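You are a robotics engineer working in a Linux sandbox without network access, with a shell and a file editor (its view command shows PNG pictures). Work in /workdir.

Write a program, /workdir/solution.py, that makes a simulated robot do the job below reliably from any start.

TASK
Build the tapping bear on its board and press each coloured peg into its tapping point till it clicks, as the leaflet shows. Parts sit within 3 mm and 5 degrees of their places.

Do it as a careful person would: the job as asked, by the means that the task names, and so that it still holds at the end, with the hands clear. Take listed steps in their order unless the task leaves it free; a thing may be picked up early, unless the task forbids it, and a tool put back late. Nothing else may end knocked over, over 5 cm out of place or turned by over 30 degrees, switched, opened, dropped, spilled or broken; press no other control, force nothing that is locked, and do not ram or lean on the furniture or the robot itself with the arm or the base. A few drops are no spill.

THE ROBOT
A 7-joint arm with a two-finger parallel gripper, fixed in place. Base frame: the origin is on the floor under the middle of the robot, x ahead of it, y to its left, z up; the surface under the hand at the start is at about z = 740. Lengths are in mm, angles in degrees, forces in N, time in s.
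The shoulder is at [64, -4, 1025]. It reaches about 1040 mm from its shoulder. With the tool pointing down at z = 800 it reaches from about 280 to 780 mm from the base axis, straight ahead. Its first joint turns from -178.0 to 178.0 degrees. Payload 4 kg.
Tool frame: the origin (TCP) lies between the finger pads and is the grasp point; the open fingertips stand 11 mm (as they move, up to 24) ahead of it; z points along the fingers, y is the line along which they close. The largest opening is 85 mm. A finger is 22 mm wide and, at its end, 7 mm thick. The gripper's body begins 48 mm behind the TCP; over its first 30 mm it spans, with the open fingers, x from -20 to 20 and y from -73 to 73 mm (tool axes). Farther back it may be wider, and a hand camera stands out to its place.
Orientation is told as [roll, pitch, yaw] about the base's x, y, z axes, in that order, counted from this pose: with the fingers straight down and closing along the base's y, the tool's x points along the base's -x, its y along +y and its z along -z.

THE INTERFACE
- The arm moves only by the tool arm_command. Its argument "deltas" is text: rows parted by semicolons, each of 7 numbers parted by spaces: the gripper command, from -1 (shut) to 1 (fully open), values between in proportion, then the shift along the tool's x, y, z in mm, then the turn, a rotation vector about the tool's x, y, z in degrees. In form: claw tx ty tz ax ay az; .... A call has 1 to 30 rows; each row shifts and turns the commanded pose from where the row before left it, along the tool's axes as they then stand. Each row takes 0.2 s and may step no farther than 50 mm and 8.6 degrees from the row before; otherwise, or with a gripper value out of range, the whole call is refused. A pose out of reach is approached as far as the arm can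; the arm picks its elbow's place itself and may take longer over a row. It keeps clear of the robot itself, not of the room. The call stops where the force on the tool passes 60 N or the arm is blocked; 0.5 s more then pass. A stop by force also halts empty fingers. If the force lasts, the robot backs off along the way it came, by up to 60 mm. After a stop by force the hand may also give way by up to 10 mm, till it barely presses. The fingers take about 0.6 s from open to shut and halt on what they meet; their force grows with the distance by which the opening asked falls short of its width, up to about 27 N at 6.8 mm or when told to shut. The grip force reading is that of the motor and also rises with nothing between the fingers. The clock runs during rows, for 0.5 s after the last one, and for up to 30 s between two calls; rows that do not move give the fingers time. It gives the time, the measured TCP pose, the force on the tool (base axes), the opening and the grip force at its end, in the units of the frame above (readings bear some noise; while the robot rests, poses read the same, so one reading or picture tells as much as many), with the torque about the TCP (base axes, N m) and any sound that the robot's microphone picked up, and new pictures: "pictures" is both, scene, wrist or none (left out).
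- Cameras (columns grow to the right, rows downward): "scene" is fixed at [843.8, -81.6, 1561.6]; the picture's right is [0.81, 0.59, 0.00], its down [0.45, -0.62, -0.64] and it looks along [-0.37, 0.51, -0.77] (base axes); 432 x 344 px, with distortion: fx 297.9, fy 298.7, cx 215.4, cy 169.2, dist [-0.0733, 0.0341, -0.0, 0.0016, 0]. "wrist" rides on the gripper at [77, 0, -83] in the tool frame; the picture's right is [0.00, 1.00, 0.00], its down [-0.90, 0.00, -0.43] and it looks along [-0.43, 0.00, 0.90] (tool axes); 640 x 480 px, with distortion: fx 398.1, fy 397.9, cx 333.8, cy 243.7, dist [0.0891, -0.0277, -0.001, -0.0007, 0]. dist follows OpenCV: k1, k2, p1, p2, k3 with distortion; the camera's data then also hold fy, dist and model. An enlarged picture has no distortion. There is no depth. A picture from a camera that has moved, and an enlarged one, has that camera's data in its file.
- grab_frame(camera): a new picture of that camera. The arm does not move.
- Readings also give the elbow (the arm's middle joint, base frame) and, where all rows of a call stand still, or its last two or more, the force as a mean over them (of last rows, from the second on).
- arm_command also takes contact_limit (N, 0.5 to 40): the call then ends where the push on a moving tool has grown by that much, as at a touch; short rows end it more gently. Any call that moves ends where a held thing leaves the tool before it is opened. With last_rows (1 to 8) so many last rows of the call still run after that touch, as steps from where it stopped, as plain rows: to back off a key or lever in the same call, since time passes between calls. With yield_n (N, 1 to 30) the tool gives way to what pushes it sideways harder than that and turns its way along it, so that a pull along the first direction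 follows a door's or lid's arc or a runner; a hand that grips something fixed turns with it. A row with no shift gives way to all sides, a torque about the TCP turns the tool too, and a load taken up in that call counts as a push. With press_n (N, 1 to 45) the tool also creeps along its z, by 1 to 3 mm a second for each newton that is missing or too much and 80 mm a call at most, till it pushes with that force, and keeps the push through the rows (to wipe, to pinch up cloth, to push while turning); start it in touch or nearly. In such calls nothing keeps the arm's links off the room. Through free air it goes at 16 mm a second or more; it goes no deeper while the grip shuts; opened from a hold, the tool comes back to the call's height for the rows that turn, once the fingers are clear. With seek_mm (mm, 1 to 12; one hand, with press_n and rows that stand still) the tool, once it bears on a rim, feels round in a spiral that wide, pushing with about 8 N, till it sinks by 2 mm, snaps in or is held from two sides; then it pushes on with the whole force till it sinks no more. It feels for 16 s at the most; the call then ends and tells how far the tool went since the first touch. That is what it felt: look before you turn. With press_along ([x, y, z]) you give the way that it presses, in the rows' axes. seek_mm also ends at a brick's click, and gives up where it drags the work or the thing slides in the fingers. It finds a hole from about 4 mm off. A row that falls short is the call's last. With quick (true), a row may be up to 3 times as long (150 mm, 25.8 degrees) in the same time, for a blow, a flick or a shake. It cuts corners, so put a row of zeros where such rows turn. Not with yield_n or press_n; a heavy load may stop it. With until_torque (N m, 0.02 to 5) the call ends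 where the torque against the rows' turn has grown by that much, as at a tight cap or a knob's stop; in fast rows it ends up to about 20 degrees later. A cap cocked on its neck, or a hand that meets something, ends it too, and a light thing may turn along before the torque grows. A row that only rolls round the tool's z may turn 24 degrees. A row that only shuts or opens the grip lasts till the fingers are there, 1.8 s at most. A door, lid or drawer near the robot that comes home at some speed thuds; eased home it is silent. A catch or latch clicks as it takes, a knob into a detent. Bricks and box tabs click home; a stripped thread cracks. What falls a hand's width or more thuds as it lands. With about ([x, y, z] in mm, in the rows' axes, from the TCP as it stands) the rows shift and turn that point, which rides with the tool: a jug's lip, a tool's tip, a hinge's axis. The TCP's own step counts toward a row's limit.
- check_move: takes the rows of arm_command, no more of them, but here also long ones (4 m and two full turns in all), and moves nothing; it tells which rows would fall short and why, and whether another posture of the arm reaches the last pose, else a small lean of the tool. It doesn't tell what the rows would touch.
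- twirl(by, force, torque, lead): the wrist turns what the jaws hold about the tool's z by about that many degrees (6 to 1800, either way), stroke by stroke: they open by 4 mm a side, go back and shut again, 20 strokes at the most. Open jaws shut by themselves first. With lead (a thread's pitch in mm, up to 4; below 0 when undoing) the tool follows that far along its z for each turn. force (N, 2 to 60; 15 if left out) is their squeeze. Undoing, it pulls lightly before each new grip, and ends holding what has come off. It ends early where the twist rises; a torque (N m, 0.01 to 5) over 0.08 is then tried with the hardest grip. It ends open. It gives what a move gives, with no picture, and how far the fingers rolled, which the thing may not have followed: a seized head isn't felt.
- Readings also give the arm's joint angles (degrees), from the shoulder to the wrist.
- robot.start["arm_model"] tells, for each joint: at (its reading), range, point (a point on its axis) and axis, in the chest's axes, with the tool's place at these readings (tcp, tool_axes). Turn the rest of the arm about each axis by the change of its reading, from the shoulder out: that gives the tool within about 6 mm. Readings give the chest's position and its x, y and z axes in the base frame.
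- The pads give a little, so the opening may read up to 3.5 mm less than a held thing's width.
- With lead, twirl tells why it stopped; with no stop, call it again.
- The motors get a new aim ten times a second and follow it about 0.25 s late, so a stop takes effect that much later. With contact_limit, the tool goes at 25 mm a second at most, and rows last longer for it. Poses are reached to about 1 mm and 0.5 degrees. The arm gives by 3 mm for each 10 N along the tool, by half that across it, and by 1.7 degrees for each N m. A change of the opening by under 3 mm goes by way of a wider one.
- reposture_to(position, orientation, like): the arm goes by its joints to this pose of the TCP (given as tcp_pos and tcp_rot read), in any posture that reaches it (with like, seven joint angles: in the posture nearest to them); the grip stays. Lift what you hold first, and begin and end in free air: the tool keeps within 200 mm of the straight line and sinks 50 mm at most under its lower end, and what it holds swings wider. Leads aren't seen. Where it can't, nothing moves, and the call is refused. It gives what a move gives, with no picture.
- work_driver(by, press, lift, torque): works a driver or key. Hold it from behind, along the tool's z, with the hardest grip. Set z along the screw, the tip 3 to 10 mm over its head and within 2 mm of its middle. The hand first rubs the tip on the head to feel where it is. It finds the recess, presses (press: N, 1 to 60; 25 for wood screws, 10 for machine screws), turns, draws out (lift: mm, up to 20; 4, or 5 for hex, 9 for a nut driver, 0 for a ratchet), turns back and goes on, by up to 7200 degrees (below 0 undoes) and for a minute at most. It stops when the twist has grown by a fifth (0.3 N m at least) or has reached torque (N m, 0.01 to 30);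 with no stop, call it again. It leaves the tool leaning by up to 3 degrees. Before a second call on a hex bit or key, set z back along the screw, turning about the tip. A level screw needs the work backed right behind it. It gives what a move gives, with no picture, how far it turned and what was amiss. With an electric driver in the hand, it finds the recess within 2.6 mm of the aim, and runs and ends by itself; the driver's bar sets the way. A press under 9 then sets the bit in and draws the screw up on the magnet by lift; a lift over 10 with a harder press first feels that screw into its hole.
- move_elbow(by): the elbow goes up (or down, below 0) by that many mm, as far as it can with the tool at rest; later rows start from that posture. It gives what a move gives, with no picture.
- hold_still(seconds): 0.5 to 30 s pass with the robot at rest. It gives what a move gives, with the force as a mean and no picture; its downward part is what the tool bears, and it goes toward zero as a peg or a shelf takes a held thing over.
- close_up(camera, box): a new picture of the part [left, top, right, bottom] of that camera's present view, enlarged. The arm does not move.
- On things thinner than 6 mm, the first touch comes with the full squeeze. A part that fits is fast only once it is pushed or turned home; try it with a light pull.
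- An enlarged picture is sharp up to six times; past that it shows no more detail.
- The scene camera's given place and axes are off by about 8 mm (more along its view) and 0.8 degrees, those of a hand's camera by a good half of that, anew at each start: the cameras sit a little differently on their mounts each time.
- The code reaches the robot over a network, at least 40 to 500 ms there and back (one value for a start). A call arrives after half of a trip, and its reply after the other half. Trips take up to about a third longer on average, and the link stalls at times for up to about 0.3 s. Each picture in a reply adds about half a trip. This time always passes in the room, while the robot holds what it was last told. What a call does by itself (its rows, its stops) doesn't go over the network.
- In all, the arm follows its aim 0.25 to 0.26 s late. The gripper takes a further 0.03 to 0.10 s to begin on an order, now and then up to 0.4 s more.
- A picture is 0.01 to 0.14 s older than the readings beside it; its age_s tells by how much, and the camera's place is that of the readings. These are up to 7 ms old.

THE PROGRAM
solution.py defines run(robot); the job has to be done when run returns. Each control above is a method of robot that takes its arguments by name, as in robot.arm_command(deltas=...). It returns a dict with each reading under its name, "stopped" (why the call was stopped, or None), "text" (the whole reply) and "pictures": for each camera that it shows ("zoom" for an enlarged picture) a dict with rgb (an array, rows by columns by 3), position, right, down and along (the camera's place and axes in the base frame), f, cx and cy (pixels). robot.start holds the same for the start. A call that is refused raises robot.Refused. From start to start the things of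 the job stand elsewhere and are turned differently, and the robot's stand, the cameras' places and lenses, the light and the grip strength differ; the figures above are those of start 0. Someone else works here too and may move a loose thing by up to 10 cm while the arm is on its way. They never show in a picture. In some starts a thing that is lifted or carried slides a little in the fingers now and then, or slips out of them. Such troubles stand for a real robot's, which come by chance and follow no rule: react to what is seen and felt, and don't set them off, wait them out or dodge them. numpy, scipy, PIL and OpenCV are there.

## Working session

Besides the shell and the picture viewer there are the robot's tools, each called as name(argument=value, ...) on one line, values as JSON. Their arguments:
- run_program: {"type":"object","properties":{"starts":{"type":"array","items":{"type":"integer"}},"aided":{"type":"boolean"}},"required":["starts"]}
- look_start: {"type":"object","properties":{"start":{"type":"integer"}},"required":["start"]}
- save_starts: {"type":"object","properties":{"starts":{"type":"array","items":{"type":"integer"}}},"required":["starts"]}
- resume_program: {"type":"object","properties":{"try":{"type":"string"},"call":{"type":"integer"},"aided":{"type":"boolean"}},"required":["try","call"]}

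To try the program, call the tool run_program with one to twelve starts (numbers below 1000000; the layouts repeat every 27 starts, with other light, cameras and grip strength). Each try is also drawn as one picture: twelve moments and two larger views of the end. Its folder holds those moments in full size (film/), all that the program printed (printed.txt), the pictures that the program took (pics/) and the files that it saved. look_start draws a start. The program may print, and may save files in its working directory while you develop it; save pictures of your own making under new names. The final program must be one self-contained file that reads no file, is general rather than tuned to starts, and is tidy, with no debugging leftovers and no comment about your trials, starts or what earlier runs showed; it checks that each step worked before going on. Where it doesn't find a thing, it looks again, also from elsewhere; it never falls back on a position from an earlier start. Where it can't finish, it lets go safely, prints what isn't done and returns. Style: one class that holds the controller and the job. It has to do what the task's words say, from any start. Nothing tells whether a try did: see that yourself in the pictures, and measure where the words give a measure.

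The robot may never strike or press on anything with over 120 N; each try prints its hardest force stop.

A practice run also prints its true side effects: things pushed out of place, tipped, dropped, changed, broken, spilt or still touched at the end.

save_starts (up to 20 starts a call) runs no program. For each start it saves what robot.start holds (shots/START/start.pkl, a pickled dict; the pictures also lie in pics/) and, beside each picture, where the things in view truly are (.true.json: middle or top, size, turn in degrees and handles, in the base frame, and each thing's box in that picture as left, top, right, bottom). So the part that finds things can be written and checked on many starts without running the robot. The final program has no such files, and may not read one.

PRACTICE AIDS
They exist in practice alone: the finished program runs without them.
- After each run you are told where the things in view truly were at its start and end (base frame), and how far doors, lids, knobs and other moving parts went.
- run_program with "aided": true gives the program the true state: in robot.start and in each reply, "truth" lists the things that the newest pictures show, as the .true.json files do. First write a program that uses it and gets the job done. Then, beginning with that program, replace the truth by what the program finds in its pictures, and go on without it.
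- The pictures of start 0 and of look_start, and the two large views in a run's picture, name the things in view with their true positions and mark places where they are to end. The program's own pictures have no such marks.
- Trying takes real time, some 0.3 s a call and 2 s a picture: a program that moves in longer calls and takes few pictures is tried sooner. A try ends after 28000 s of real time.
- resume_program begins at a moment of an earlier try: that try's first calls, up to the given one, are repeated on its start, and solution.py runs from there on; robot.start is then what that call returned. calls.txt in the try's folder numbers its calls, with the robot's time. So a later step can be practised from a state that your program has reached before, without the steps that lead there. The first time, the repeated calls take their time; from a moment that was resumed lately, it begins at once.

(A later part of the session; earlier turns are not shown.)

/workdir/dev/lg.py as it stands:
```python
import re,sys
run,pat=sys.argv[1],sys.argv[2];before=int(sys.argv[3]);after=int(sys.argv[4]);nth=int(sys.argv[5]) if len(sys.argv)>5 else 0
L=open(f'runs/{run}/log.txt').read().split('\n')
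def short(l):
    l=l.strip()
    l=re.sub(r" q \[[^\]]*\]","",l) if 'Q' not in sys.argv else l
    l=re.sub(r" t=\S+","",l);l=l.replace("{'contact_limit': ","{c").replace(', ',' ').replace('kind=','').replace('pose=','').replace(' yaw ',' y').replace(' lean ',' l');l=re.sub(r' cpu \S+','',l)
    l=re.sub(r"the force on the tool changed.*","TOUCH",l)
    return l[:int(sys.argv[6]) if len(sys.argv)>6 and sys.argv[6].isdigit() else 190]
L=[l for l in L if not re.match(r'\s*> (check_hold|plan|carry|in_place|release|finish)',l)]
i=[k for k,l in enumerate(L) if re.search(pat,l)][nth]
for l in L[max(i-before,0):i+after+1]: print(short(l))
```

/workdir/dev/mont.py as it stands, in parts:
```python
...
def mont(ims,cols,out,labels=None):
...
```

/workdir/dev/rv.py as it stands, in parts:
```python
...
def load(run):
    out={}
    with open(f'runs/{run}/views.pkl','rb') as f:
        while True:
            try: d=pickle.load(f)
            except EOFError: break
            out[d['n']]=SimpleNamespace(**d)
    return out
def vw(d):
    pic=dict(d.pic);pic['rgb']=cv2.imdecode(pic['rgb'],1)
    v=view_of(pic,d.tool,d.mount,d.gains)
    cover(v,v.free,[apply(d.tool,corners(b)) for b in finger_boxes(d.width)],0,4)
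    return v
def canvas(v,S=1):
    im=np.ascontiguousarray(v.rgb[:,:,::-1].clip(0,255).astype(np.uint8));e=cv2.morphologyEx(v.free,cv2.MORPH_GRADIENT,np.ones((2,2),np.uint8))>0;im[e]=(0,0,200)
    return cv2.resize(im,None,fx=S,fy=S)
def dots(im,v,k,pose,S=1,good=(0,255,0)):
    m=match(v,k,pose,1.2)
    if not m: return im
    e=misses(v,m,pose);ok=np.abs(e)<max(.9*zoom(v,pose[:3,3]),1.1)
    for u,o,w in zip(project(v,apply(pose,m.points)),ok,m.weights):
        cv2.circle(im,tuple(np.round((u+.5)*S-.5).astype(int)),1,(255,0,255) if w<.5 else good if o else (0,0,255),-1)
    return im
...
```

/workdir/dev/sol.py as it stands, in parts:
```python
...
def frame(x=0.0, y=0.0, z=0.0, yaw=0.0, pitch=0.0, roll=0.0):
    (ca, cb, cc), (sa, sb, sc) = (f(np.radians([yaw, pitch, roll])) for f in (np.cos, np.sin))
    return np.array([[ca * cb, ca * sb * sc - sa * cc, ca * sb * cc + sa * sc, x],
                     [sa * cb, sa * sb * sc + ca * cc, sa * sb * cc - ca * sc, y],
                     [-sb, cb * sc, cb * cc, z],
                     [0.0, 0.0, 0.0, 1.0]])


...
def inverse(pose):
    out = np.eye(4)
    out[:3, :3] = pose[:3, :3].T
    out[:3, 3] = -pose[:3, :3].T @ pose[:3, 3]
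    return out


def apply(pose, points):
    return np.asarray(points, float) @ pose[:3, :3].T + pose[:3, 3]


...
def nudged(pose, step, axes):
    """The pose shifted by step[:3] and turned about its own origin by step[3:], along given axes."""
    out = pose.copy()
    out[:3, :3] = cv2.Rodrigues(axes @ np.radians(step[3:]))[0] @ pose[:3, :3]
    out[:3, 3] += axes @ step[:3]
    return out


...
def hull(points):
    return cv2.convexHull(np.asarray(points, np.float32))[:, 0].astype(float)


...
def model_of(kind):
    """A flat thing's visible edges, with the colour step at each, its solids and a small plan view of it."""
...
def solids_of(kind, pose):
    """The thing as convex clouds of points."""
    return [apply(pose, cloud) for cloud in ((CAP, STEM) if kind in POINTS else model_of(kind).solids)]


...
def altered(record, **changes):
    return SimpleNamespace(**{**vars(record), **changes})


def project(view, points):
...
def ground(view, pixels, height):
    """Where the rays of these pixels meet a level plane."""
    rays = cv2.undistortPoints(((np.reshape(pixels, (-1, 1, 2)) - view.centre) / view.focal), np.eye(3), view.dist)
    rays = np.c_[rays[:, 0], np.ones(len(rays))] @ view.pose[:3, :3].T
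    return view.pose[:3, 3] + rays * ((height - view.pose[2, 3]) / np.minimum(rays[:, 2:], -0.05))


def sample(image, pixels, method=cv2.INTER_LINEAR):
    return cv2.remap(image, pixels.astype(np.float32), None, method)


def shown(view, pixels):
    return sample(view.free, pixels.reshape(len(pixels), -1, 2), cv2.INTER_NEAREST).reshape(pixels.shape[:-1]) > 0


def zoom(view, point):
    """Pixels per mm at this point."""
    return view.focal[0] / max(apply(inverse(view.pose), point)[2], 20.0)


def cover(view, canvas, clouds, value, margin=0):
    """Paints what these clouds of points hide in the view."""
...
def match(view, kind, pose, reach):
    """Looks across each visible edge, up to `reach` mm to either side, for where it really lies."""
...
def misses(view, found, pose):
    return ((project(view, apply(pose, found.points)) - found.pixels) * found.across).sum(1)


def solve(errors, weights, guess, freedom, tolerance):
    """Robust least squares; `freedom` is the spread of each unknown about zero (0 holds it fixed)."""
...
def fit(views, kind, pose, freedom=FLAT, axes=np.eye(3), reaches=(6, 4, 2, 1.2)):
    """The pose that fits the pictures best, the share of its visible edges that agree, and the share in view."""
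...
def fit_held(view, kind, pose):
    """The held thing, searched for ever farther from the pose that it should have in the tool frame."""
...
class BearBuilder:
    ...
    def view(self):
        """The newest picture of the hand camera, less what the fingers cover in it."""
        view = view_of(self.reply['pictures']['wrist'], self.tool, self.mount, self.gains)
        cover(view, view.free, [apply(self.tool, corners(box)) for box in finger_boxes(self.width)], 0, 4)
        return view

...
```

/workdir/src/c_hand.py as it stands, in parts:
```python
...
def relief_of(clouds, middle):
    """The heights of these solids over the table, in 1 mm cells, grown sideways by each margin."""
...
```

```bash
cd /workdir && python dev/lg.py 012_start12 "has shifted" 24 1 0 200 | cut -c1-200; echo;  python dev/lg.py 012_start14 "nowhere" 42 0 0 170 | grep -v "^#"
```

```text
# 147 arm 4 {c3.0} [637.3 98.6 788.0] [-0.6 35.2 91.7] F [-0.4 0.6 0.7] w 14.5
# 148 arm 4 {c2.5} [637.5 98.3 777.5] [-0.5 35.3 91.7] F [0.1 0.1 0.3] w 14.5
# 149 arm 2  [637.3 98.3 777.3] [-0.5 35.5 91.7] F [0.4 -0.3 -0.4] w 22.4
# 150 arm 7  [636.8 98.9 821.6] [-0.5 35.5 91.7] F [-0.7 -0.1 -0.1] w 22.4
> advance 9
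> locate 9
# 151 arm 18  [546.4 98.9 855.4] [0.1 10.2 -168.7] F [-0.1 0.4 -0.8] w 84.7
# 152 arm 5  [618.2 44.9 848.4] [0.1 14.6 -175.3] F [0.2 0.4 -0.3] w 84.7
< locate {green [639.6 59.6 747.4 y-89.5 l90.0] share=1.00 support=0.96 score=0.88 merit=0.87}
< plan {grip={green tool=[639.7 51.8 767.6 y-89.5 l145.0] [5.2 -0.0 21.0 y-0.0 l125.0] width=14.80 cost=5.74} goal=[637.9 80.4 760.0 y106.7 l0.0] final=False cost=16.27}
> pick {green [639.6 59.6 747.4 y-89.5 l90.0] share=1.00 support=0.96 score=0.88 merit=0.87} {green tool=[639.7 51.8 767.6 y-89.5 l145.0] [5.2 -0.0 21.0 y-0.0 l125.0] width=14.80 cost=5.74}
# 153 arm 17  [639.1 51.4 813.2] [-0.2 -35.2 90.7] F [-0.1 -0.1 1.2] w 23.9
= refind {green [639.1 59.7 747.4 y-89.5 l90.0] share=1.00 support=0.85}
# 154 arm 9 {c4.0} [639.2 52.3 775.3] [0.0 -34.7 90.6] F [0.0 1.1 0.6] w 23.9
# 155 arm 3 {c4.0} [639.5 52.9 768.2] [-0.2 -35.2 90.3] F [-0.4 -0.4 -0.6] w 23.9
# 156 arm 2  [639.5 52.9 768.2] [-0.2 -35.2 90.3] F [0.8 0.5 0.0] w 14.5
# 157 arm 5  [639.5 52.2 793.0] [-0.2 -35.2 90.3] F [0.6 0.6 0.0] w 14.5
< check_hold {green [639.4 59.2 772.6 y90.2 l90.6] share=0.42 support=0.95 merit=0.95}
held [ 6.05  0.12 20.68] [179.71 -55.42  -0.55]
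< plan {grip={green tool=[639.7 51.8 767.6 y-89.5 l145.0] [6.0 0.1 20.7 y0.3 l124.6] width=14.80 cost=5.74} goal=[637.9 80.4 760.0 y-88.3 l0.0] final=False cost=10.23}
> put_down [637.9 80.4 760.0 y-88.3 l0.0]
# 158 arm 19  [637.6 100.8 787.0] [-0.4 55.4 91.4] F [-0.3 -0.9 1.4] w 14.5
< check_hold {green [638.1 89.1 772.7 y-88.4 l14.4] share=0.39 support=0.95 merit=0.85}
held [-5.1  -0.06 17.72] [179.31 -69.77  -0.9 ]
! carry RuntimeError('the green has shifted in the fingers')
! put_down RuntimeError('the green has shifted in the fingers')

> advance 7
> locate 7
< locate {orange [207.9 578.1 747.4 y78.1 l90.0] share=1.00 support=0.99 score=0.90 merit=0.89}
< plan {grip={orange tool=[207.9 578.1 765.7 y78.1 l180.0] [0.0 0.0 18.3 y-0.0 l90.0] width=14.80 cost=0.00} goal=[211.0 576.5 747.4 y77.6 l90.0] final=False cost=82.74}
> pick {orange [207.9 578.1 747.4 y78.1 l90.0] share=1.00 support=0.99 score=0.90 merit=0.89} {orange tool=[207.9 578.1 765.7 y78.1 l180.0] [0.0 0.0 18.3 y-0.0 l90.0] wid
= refind {orange [207.8 577.6 747.4 y78.1 l90.0] share=1.00 support=0.94}
< check_hold {orange [207.5 576.9 772.4 y78.4 l89.1] share=0.44 support=1.00 merit=1.00}
held [ 0.11  0.04 17.97] [-163.6   -88.97   16.3 ]
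< plan {grip={orange tool=[207.9 578.1 765.7 y78.1 l180.0] [0.1 0.0 18.0 y5.8 l91.0] width=14.80 cost=0.00} goal=[211.0 576.5 747.4 y77.6 l90.0] final=False cost=82.65}
> put_down [211.0 576.5 747.4 y77.6 l90.0]
< check_hold {orange [211.0 576.9 767.8 y77.9 l89.5] share=0.44 support=1.00 merit=1.00}
held [ 0.12  0.05 17.93] [-165.71  -88.83   14.19]
< carry view190
> advance 7
> locate 7
< locate {orange [210.1 577.5 747.4 y78.3 l90.0] share=1.00 support=0.95 score=0.89 merit=0.87}
< plan {grip={orange tool=[210.1 577.5 765.7 y78.3 l180.0] [0.0 0.0 18.3 y-0.0 l90.0] width=14.80 cost=0.00} goal=[211.0 576.5 747.4 y77.6 l90.0] final=False cost=82.72}
> pick {orange [210.1 577.5 747.4 y78.3 l90.0] share=1.00 support=0.95 score=0.89 merit=0.87} {orange tool=[210.1 577.5 765.7 y78.3 l180.0] [0.0 0.0 18.3 y-0.0 l90.0] wid
= refind {orange [210.2 576.9 747.4 y78.3 l90.0] share=1.00 support=0.95}
< check_hold {orange [210.2 576.8 773.3 y78.4 l89.0] share=0.43 support=1.00 merit=1.00}
held [-0.66 -0.02 16.97] [-171.59  -89.25    8.51]
! plan RuntimeError('there is nowhere to go with the orange')
```

```bash
cd /workdir && cat > dev/t15.py <<'P'
from rv import *
V=load('012_start12');ims=[]
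for n,p in ((157,V[158].held.pose),(158,V[158].held.pose),(158,None),(146,V[146].held.pose)):
    d=V[n];v=vw(d)
    if p is None: p=inverse(d.tool)@fit_held(v,'green',V[158].held.pose).pose
    f=fit([v],'green',d.tool@p,np.array([0.5, 0.3, 0.5, 0, 2.0, 0]),d.tool[:3,:3],(3,2,1.2));print(n,f.support,f.share,(inverse(d.tool)@f.pose)[:3,3])
    P=d.tool@p;u=project(v,P[:3,3]);S=160/(28*zoom(v,P[:3,3]));v.rgb=v.rgb*1.5;im=canvas(v,S);dots(im,v,'green',P,S)
    ims.append(cv2.getRectSubPix(im,(320,320),tuple((u*S).tolist())))
mont(ims,4,'dev/m1.png')
P
python dev/t15.py; python dev/lg.py 012_start12 "# 147" 14 0 0 220 | grep -v "^#"; python dev/lg.py 012_start14 "advance 7" 0 6 0 220 | grep -v "^#"
```

```text
157 0.95 0.4166666666666667 [ 6.04  0.16 20.67]
158 0.8112562173761819 0.40425531914893614 [ 6.06  0.18 20.71]
158 0.810660571691237 0.40425531914893614 [ 6.07  0.2  20.72]
146 0.8937854952216149 0.47619047619047616 [ 2.52  0.1  28.25]
< check_hold {green [560.4 53.5 773.1 y108.7 l90.1] share=0.36 support=1.00 merit=1.00}
held [ 4.72  0.1  20.71] [179.78 -55.12  -0.67]
< plan {grip={green tool=[566.5 48.4 767.6 y-36.9 l145.0] [4.7 0.1 20.7 y0.6 l124.9] width=14.80 cost=5.74} goal=[637.9 80.4 760.0 y-88.3 l0.0] final=False cost=10.79}
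> put_down [637.9 80.4 760.0 y-88.3 l0.0]
< check_hold {green [638.0 78.6 777.4 y-88.2 l6.4] share=0.46 support=1.00 merit=0.90}
held [ 3.87  0.12 23.91] [179.89 -48.72  -0.58]
< check_hold {green [637.6 78.4 776.3 y-88.5 l10.3] share=0.46 support=1.00 merit=0.90}
held [ 2.57 -0.07 28.17] [-179.98  -38.69   -0.49]
< check_hold {green [637.6 80.0 779.8 y-88.3 l3.1] share=0.48 support=0.99 merit=0.99}
held [ 2.59 -0.   28.28] [-179.94  -35.34   -0.47]
< carry view146
> advance 7
> locate 7
< locate {orange [619.4 189.0 747.4 y45.2 l90.0] share=1.00 support=0.99 score=0.92 merit=0.91}
< plan {grip={orange tool=[619.4 189.0 765.7 y45.2 l180.0] [0.0 0.0 18.3 y-0.0 l90.0] width=14.80 cost=0.00} goal=[211.0 576.5 747.4 y77.6 l90.0] final=False cost=86.88}
> pick {orange [619.4 189.0 747.4 y45.2 l90.0] share=1.00 support=0.99 score=0.92 merit=0.91} {orange tool=[619.4 189.0 765.7 y45.2 l180.0] [0.0 0.0 18.3 y-0.0 l90.0] width=14.80 cost=0.00}
```

View /workdir/dev/m1.png

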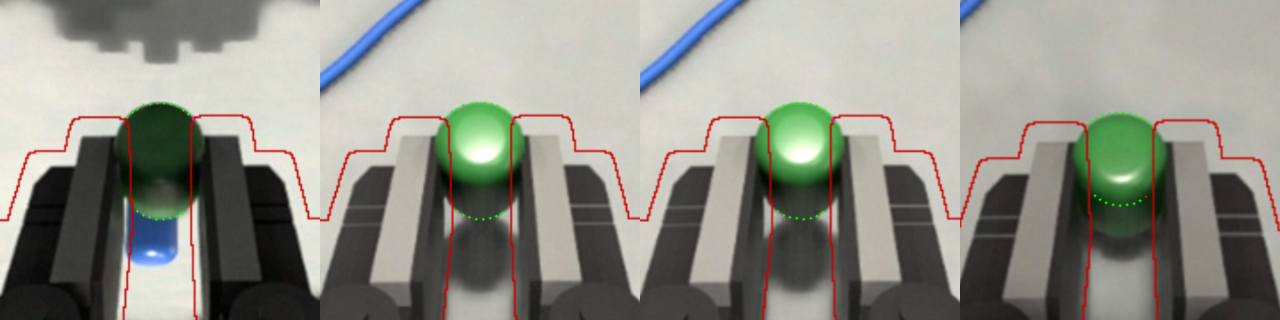

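```bash
cd /workdir && cat > dev/slides.py <<'P'
import re,sys,glob,numpy as np
for run in sys.argv[1:]:
  for f in sorted(glob.glob(f'runs/{run}*/log.txt')):
    last=None;n=0;tot=0
    for l in open(f):
        m=re.search(r'# (\d+) ',l)
        if m: n=m[1]
        if '> pick' in l: last=None
        m=re.search(r'< check_hold \{kind=(\w+).*support=(\S+)',l)
        if m: k,s=m[1],m[2]
        m=re.search(r'held \[(.*)\] \[(.*)\]',l)
        if m:
            v=np.array([float(x) for x in (m[1]+' '+m[2]).split()])
            if last is not None:
                d=v-last;d[3:]=(d[3:]+180)%360-180;tot+=1
                if np.abs(d[:3]).max()>1.2 or np.abs(d[3:]).max()>2.5: print(f[5:-8],n,k,s,np.round(d,1))
            elif float(s.strip('}'))<0.7: print(f[5:-8],n,k,'first',s)
            last=v
P
python dev/slides.py 011 012; grep -h "slipped" -B1 runs/012_start14/log.txt | grep "#" | cut -c1-260; grep -c stands_at runs/012_start{0,9}/log.txt; grep -h "aimed" runs/012_start{0,9}/log.txt | tr -s ' ' | cut -c8-60 | paste - - 
```

```text
011_start3 42 head 0.96} [-1.4 -0.1  0.1  1.  -1.9  0.5]
012_start0 234 pink 0.93 [-1.6 -0.2  2.   0.   4.4  0. ]
012_start12 114 orange 0.84 [ 0.4  0.5 -0.   0.   3.   0. ]
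012_start12 127 yellow 0.91 [-1.3  0.1  2.9  0.  -3.1  0. ]
012_start12 144 green 1.00 [-0.8  0.   3.2  0.1  6.4  0.1]
012_start12 145 green 1.00 [-1.3 -0.2  4.3  0.1 10.   0.1]
012_start12 146 green 0.99 [0.  0.1 0.1 0.  3.3 0. ]
012_start12 158 green 0.95 [-11.1  -0.2  -3.   -0.4 -14.3  -0.3]
012_start14 142 orange 1.00 [-0.  -0.  -0.   9.4  0.6  9.4]
012_start14 154 orange 1.00 [ 0.   0.  -0.1  4.1  0.3  4.1]
012_start14 166 orange 1.00 [ 0.   0.  -0.1  3.3  0.3  3.3]
012_start14 178 orange 1.00 [ 0.1  0.  -0.1 -3.9  0.3 -3.9]
012_start9 171 blue 0.84 [-0.1  0.5 -0.4  0.   4.   0. ]
        # 65 arm 14  t=184.4 [405.7, 438.3, 810.8] [0.0, -0.8, -17.9] F [-0.6, 0.3, 0.6] w 0.1 q [33, 53, -37, 80, 35, 59, 85] ['stopped in row 14: the held thing left the tool; the commanded pose is now the measured one']  stopped in row 14: the held thing le
        # 103 arm 16  t=286.7 [322.9, 383.1, 810.0] [0.0, 0.0, 177.6] F [0.3, -1.2, 0.2] w 0.1 q [56, 38, 1, 101, -1, 41, -57] ['stopped in row 13: the held thing left the tool; the commanded pose is now the measured one']  stopped in row 13: the held thing le
runs/012_start0/log.txt:8
runs/012_start9/log.txt:8
(0.96, 0.96, 0.21, [ 0.22 -0.11 0. ])	(0.98, 0.98, 0.23, [ 0.2 -0.05 0. ])
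(0.93, 0.93, 0.21, [ 0.02 -1.4 0. ])	(0.82, 0.82, 0.12, [-0.64 -0.07 0. ])
(0.81, 0.81, 0.18, [ 0.5 -0.03 0. ])	(0.97, 0.97, 0.14, [0.5 0.62 0. ])
(0.80, 0.80, 0.09, [0.56 0.71 0. ])	(0.97, 0.88, 0.20, [-0.5 -0.76 0. ])
(0.87, 0.78, 0.24, [-0.26 -1.02 0. ])	(0.80, 0.78, 0.38, [-0.26 -0.92 0. ])
(0.80, 0.79, 0.43, [ 0.11 -0.67 0. ])	(0.75, 0.73, 0.45, [ 0.6 -0.08 0. ])
(0.77, 0.91, 0.39, [-0.17 -0.65 0. ])	(0.76, 0.78, 0.46, [-0.41 -0.72 0. ])
(0.68, 0.68, 0.42, [-0.68 -0.56 0. ])	(0.95, 0.95, 0.27, [-0.21 -0.04 0. ])
(0.87, 0.87, 0.20, [ 0.14 -0.44 0. ])	(0.83, 0.83, 0.13, [-0.68 1.29 0. ])
(0.80, 0.80, 0.21, [0.44 1.11 0. ])	(0.97, 0.97, 0.13, [-0.15 1.17 0. ])
(0.96, 0.96, 0.11, [0.35 2.8 0. ])	(0.88, 0.75, 0.17, [ 0.05 -0.45 0. ])
(0.80, 0.80, 0.28, [0.25 0.02 0. ])	(0.78, 0.79, 0.42, [-0.02 -0.42 0. ])
(0.71, 0.93, 0.20, [ 0.99 -0.49 0. ])	(0.75, 0.87, 0.45, [0.49 0.34 0. ])
(0.73, 0.87, 0.40, [ 0.62 -0.13 0. ])	(0.73, 0.80, 0.47, [0.13 0.3 0. ])
(0.61, 0.81, 0.40, [-0.85 0.82 0. ])	
```

```bash
cd /workdir && cat > dev/hand_seq.py <<'P'
from rv import *
ims=[];labs=[]
for a in sys.argv[1:]:
    run,ns=a.split(':');V=load(run)
    for n in ns.split(','):
        d=V[int(n)];v=vw(d);u=project(v,apply(d.tool,[0,0,21.]));v.rgb=v.rgb*1.4;S=2.0
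        im=canvas(v,S);im=cv2.getRectSubPix(im,(150,280),tuple((u*S).tolist()))
        for y in range(20,280,20): im[y,:12]=(0,255,255);im[y,-12:]=(0,255,255)
        ims.append(im);labs.append(n)
mont(ims,min(len(ims),9),'dev/m1.png',labs)
P
grep -n "held \[" -B3 runs/012_start12/log.txt | grep -o "view1[0-9]*" | tr '\n' ' '; python dev/hand_seq.py 012_start12:126,127,143,144,145,146 012_start0:233,234
```

```text
view100 view101 view113 view114 view126 view127 view143 view144 view145 view146 view157 view158 
```

View /workdir/dev/m1.png

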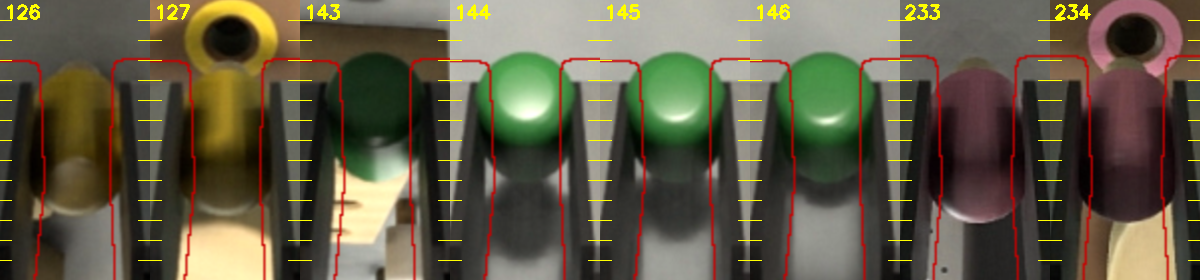

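```bash
cd /workdir && cat > dev/t16.py <<'P'
from rv import *
import re
ims=[]
for run in ('012_start9','012_start14','012_start20','012_start12'):
    V=load(run);txt=open(f'runs/{run}/log.txt').read();print(run,re.search(r'mount.*',txt)[0][25:80])
    for n in [int(x) for x in re.findall(r'< carry view(\d+).*\n\s*< aim',txt)][:7]:
        d=V[n];v=vw(d);P=d.tool@d.held.pose;cover(v,v.free,solids_of(d.held.kind,P),0,5);o=[]
        for fr in ([1,1,0,0,0,.2],[1,1,0,0,0,0],[1,1,1,0,0,0]):
            f=fit([v],d.built,d.board,np.array(fr),reaches=(4,2,1.2));s=f.pose@inverse(d.board)
            o.append(f'{(inverse(d.board)@s@P-inverse(d.board)@P)[:3,3]} {f.support:.2f}')
        print(n,d.held.kind,*o,round(f.share,2))
        if run=='012_start9' and d.held.kind in('leg','arm'): ims.append(dots(canvas(v),v,d.built,d.board))
mont(ims,2,'dev/m1.png')
P
python dev/t16.py
```

```text
012_start9 49] [480.7 466.8 740.0 yaw -44.9 lean 0.0] [0.95 1.   0
32 body [-0.12 -0.18  0.  ] 0.95 [-0.12 -0.2   0.  ] 0.95 [-0.12 -0.2   0.01] 0.95 0.27
44 head [ 0.41 -0.19  0.  ] 0.86 [ 0.66 -0.33  0.  ] 0.88 [ 0.84 -0.27  0.63] 0.91 0.2
57 arm [-1.41  0.44  0.  ] 0.85 [-1.52  0.6   0.  ] 0.82 [-1.37  0.69  0.44] 0.85 0.13
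69 arm [-0.46  1.11  0.  ] 0.80 [-0.32  0.94  0.  ] 0.78 [-0.12  0.94  0.75] 0.80 0.21
81 leg [-0.95  0.72  0.  ] 0.97 [-0.93  0.72  0.  ] 0.97 [-0.92  0.73 -0.04] 0.97 0.13
93 leg [-1.74  2.21  0.  ] 0.96 [-1.03  2.43  0.  ] 0.82 [-0.18  2.09  1.28] 0.82 0.11
106 red [ 0.27 -0.27  0.  ] 0.75 [ 0.16 -0.21  0.  ] 0.75 [ 0.12 -0.26 -0.17] 0.74 0.17
012_start14 43] [495.1 398.1 740.0 yaw -42.4 lean 0.0] [1.02 1.   0
28 body [-0.09  0.23  0.  ] 0.98 [-0.08  0.23  0.  ] 0.98 [-0.07  0.24  0.08] 0.98 0.2
40 head [ 1.05 -1.2   0.  ] 0.85 [ 0.15 -1.08  0.  ] 0.78 [-0.19 -0.64  0.98] 0.82 0.22
52 arm [-0.92 -0.07  0.  ] 0.89 [-0.94 -0.04  0.  ] 0.89 [-0.91 -0.04  0.07] 0.89 0.11
78 arm [ 0.48 -0.31  0.  ] 0.77 [ 0.55 -0.45  0.  ] 0.80 [0.67 0.07 0.93] 0.93 0.19
91 leg [-0.49  0.28  0.  ] 0.97 [-0.55  0.27  0.  ] 0.97 [-0.79  0.22  0.55] 0.98 0.13
116 leg [-0.01  1.01  0.  ] 0.96 [0.27 1.   0.  ] 0.96 [0.47 0.94 0.33] 0.96 0.11
128 red [ 0.39 -0.81  0.  ] 0.86 [ 0.18 -0.81  0.  ] 0.78 [ 0.23 -0.66  0.28] 0.79 0.19
012_start20 32] [494.3 476.4 740.0 yaw -45.6 lean 0.0] [0.99 1.   0
29 body [0.2  0.08 0.  ] 0.95 [0.2  0.07 0.  ] 0.95 [0.21 0.08 0.04] 0.95 0.22
41 head [ 0.85 -1.2   0.  ] 0.90 [ 0.34 -0.74  0.  ] 0.84 [ 0.38 -0.59  0.5 ] 0.84 0.16
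54 arm [-0.65 -0.46  0.  ] 0.80 [-0.67 -0.37  0.  ] 0.83 [-0.48 -0.33  0.58] 0.84 0.12
66 arm [ 0.46 -0.1   0.  ] 0.81 [ 0.5  -0.05  0.  ] 0.80 [0.36 0.01 0.67] 0.83 0.12
78 leg [0.13 0.51 0.  ] 0.95 [-0.12  0.42  0.  ] 0.96 [-0.3   0.41  0.48] 0.96 0.13
90 leg [-0.07  0.47  0.  ] 0.97 [-0.03  0.47  0.  ] 0.97 [0.14 0.41 0.35] 0.97 0.11
102 red [ 0.34 -1.42  0.  ] 0.73 [ 0.35 -1.42  0.  ] 0.73 [ 0.41 -1.35  0.23] 0.74 0.15
012_start12 74] [416.0 413.6 740.0 yaw -43.3 lean 0.0] [0.95 1.   0
28 body [ 0.28 -0.15  0.  ] 0.91 [ 0.28 -0.13  0.  ] 0.92 [ 0.31 -0.11  0.1 ] 0.93 0.25
41 head [-0.35 -1.18  0.  ] 0.84 [-0.08 -1.21  0.  ] 0.80 [-0.1  -1.11  0.34] 0.81 0.28
53 arm [-0.24  0.13  0.  ] 0.81 [-0.25  0.12  0.  ] 0.81 [-0.45  0.02  0.74] 0.92 0.22
65 arm [ 0.55 -0.29  0.  ] 0.71 [ 0.54 -0.33  0.  ] 0.70 [ 0.32 -0.35  0.96] 0.80 0.16
77 leg [0.17 0.9  0.  ] 0.97 [-0.41  0.79  0.  ] 0.91 [-0.6   0.83  0.42] 0.88 0.13
89 leg [0.34 0.46 0.  ] 0.84 [0.4  0.39 0.  ] 0.86 [ 0.22 -0.33  1.13] 0.91 0.09
101 red [ 0.41 -1.19  0.  ] 0.74 [ 0.34 -1.2   0.  ] 0.73 [ 0.34 -1.03  0.22] 0.74 0.26
```

View /workdir/dev/m1.png

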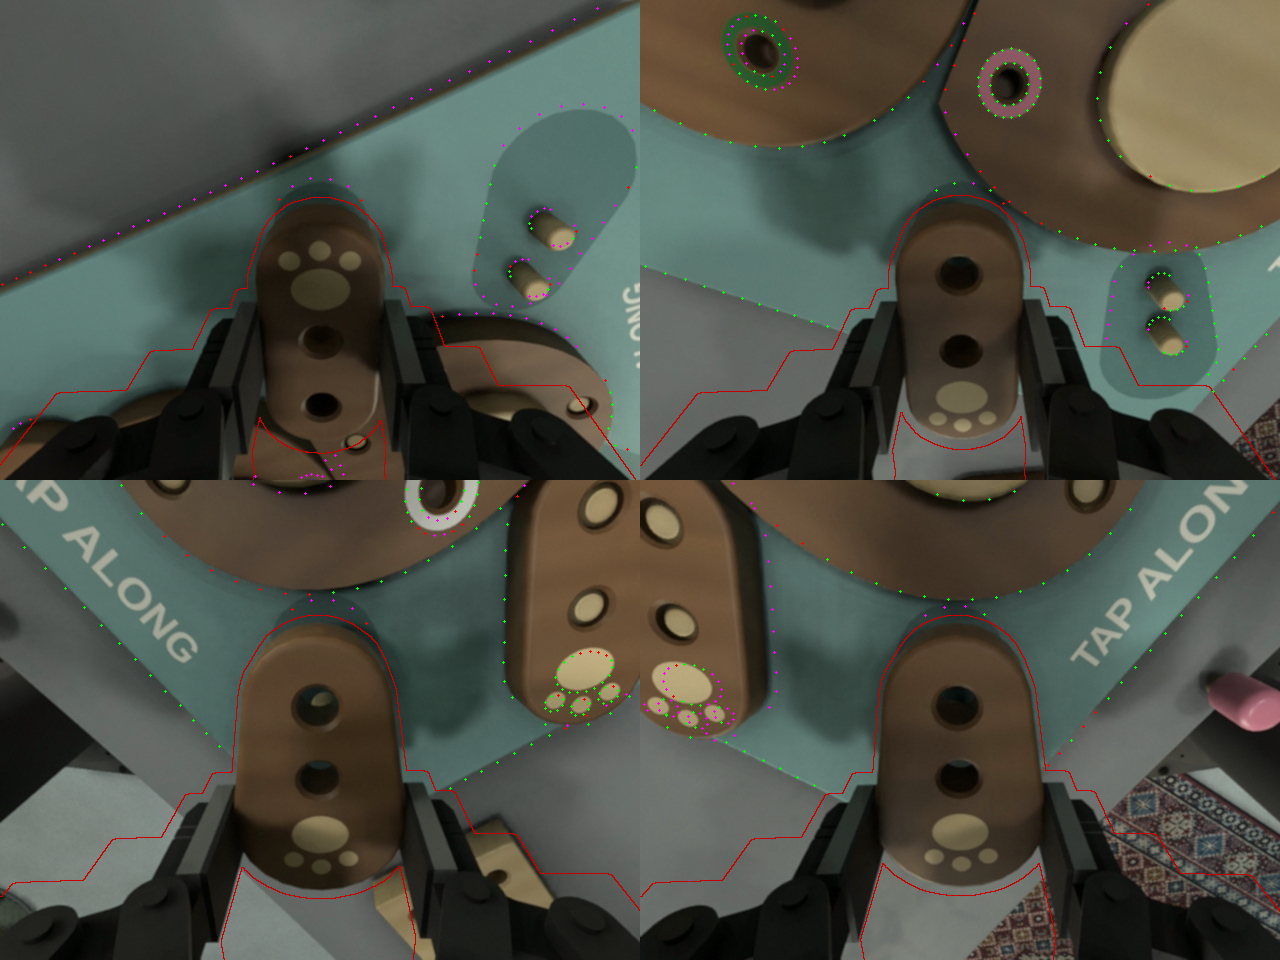

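```bash
cd /workdir && cat > dev/t17.py <<'P'
from rv import *
import re,sol
from collections import defaultdict
R=defaultdict(list)
for run in ('012_start9','012_start14','012_start20','012_start12','012_start0'):
    V=load(run);ns=sorted(V);ref=V[ns[8]]
    for n in ns[:17]:
        d=altered(V[n],mount=ref.mount,gains=ref.gains);v=vw(d)
        # pose from inner features only
        mdl=model_of(());B=ref.board
        m=match(v,(),B,3)
        if not m or m.share<.45: continue
        edge=(np.abs(m.points[:,0])>137)|(np.abs(m.points[:,1])>157)
        st=solve(lambda s:misses(v,m,nudged(B,s,np.eye(3))),m.weights*~edge,np.zeros(6),np.array([3,3,3,0,0,1.]),1.0);P=nudged(B,st,np.eye(3));R['dz'].append(st[2])
        g=apply(inverse(P),np.array([ground(v,u,740+z)[0] for u,z in zip(m.pixels,m.points[:,2])]))
        for p,q,w in zip(m.points,g,m.weights):
            if w<.8: continue
            for ax,h in ((0,138),(1,158)):
                if abs(abs(p[ax])-h)<.01: R[('xy'[ax],int(np.sign(p[ax])),'top' if p[2]>5 else 'foot')].append(abs(q[ax])-h)
for k in sorted(R,key=str): print(k,len(R[k]),np.round(np.percentile(R[k],[25,50,75]),2))
P
python dev/t17.py
```

```text
('x', -1, 'foot') 68 [0.81 0.96 1.15]
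('x', -1, 'top') 1044 [-0.02  0.15  0.28]
('x', 1, 'foot') 24 [0.75 0.85 0.98]
('x', 1, 'top') 1011 [-0.06  0.1   0.26]
('y', -1, 'top') 1078 [-0.22  0.02  0.41]
('y', 1, 'top') 693 [0.02 0.12 0.28]
dz 50 [-0.63 -0.4  -0.23]
```

```bash
cd /workdir && cat > dev/t18.py <<'P'
from rv import *
import json
ims=[]
for run in sys.argv[1:]:
    s=int(run.split('start')[1])%27
    V=load(run);ns=sorted(V);d=V[ns[-1]];fx=d.fixtures
    T=[t for t in json.load(open(f'shots/{s}/pics/000_scene.true.json'))['things'] if 'leaflet' in t['name']]
    L=[f for f in fx if len(f)==4 and np.ptp(f[:,:2],axis=0).max()>200]
    if T and L:
        t=T[0];F=frame(*t['centre'][:2],740,t['yaw']);print(run,t['size'],apply(inverse(F),L[0])[:,:2].ravel(),len(fx)-len(L))
    else: print(run,len(T),len(L))
    r=relief_of(fx+solids_of(d.built,d.board),d.board[:3,3])
    B=d.board;x,y=np.meshgrid(np.arange(-600,600,2.),np.arange(500,-330,-2.));P=apply(B,np.dstack([x,y,0*x]));im=np.zeros(x.shape+(3,),np.uint8);best=np.full(x.shape,1e9)
    for n in ns[7:17]:
        v=vw(V[n]);u=project(v,P);dist=np.linalg.norm(P[...,:2]-v.pose[:2,3],axis=-1);ok=shown(v,u)&(dist<best);best[ok]=dist[ok];im[ok]=sample(v.rgb,u)[ok][:,::-1].clip(0,255)
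    for f in (L[:1]+[f for f in fx if not any(f is l for l in L)]):
        q=hull(apply(inverse(B),f)[:,:2]);cv2.polylines(im,[np.c_[(q[:,0]+600)/2,(500-q[:,1])/2].astype(np.int32)],True,(0,0,255),1)
    ims.append(im)
mont(ims,2,'dev/m1.png',sys.argv[1:])
P
python dev/t18.py 012_start{0,9,20,14}
```

```text
012_start0 0 18
012_start9 0 18
012_start20 0 18
012_start14 0 18
```

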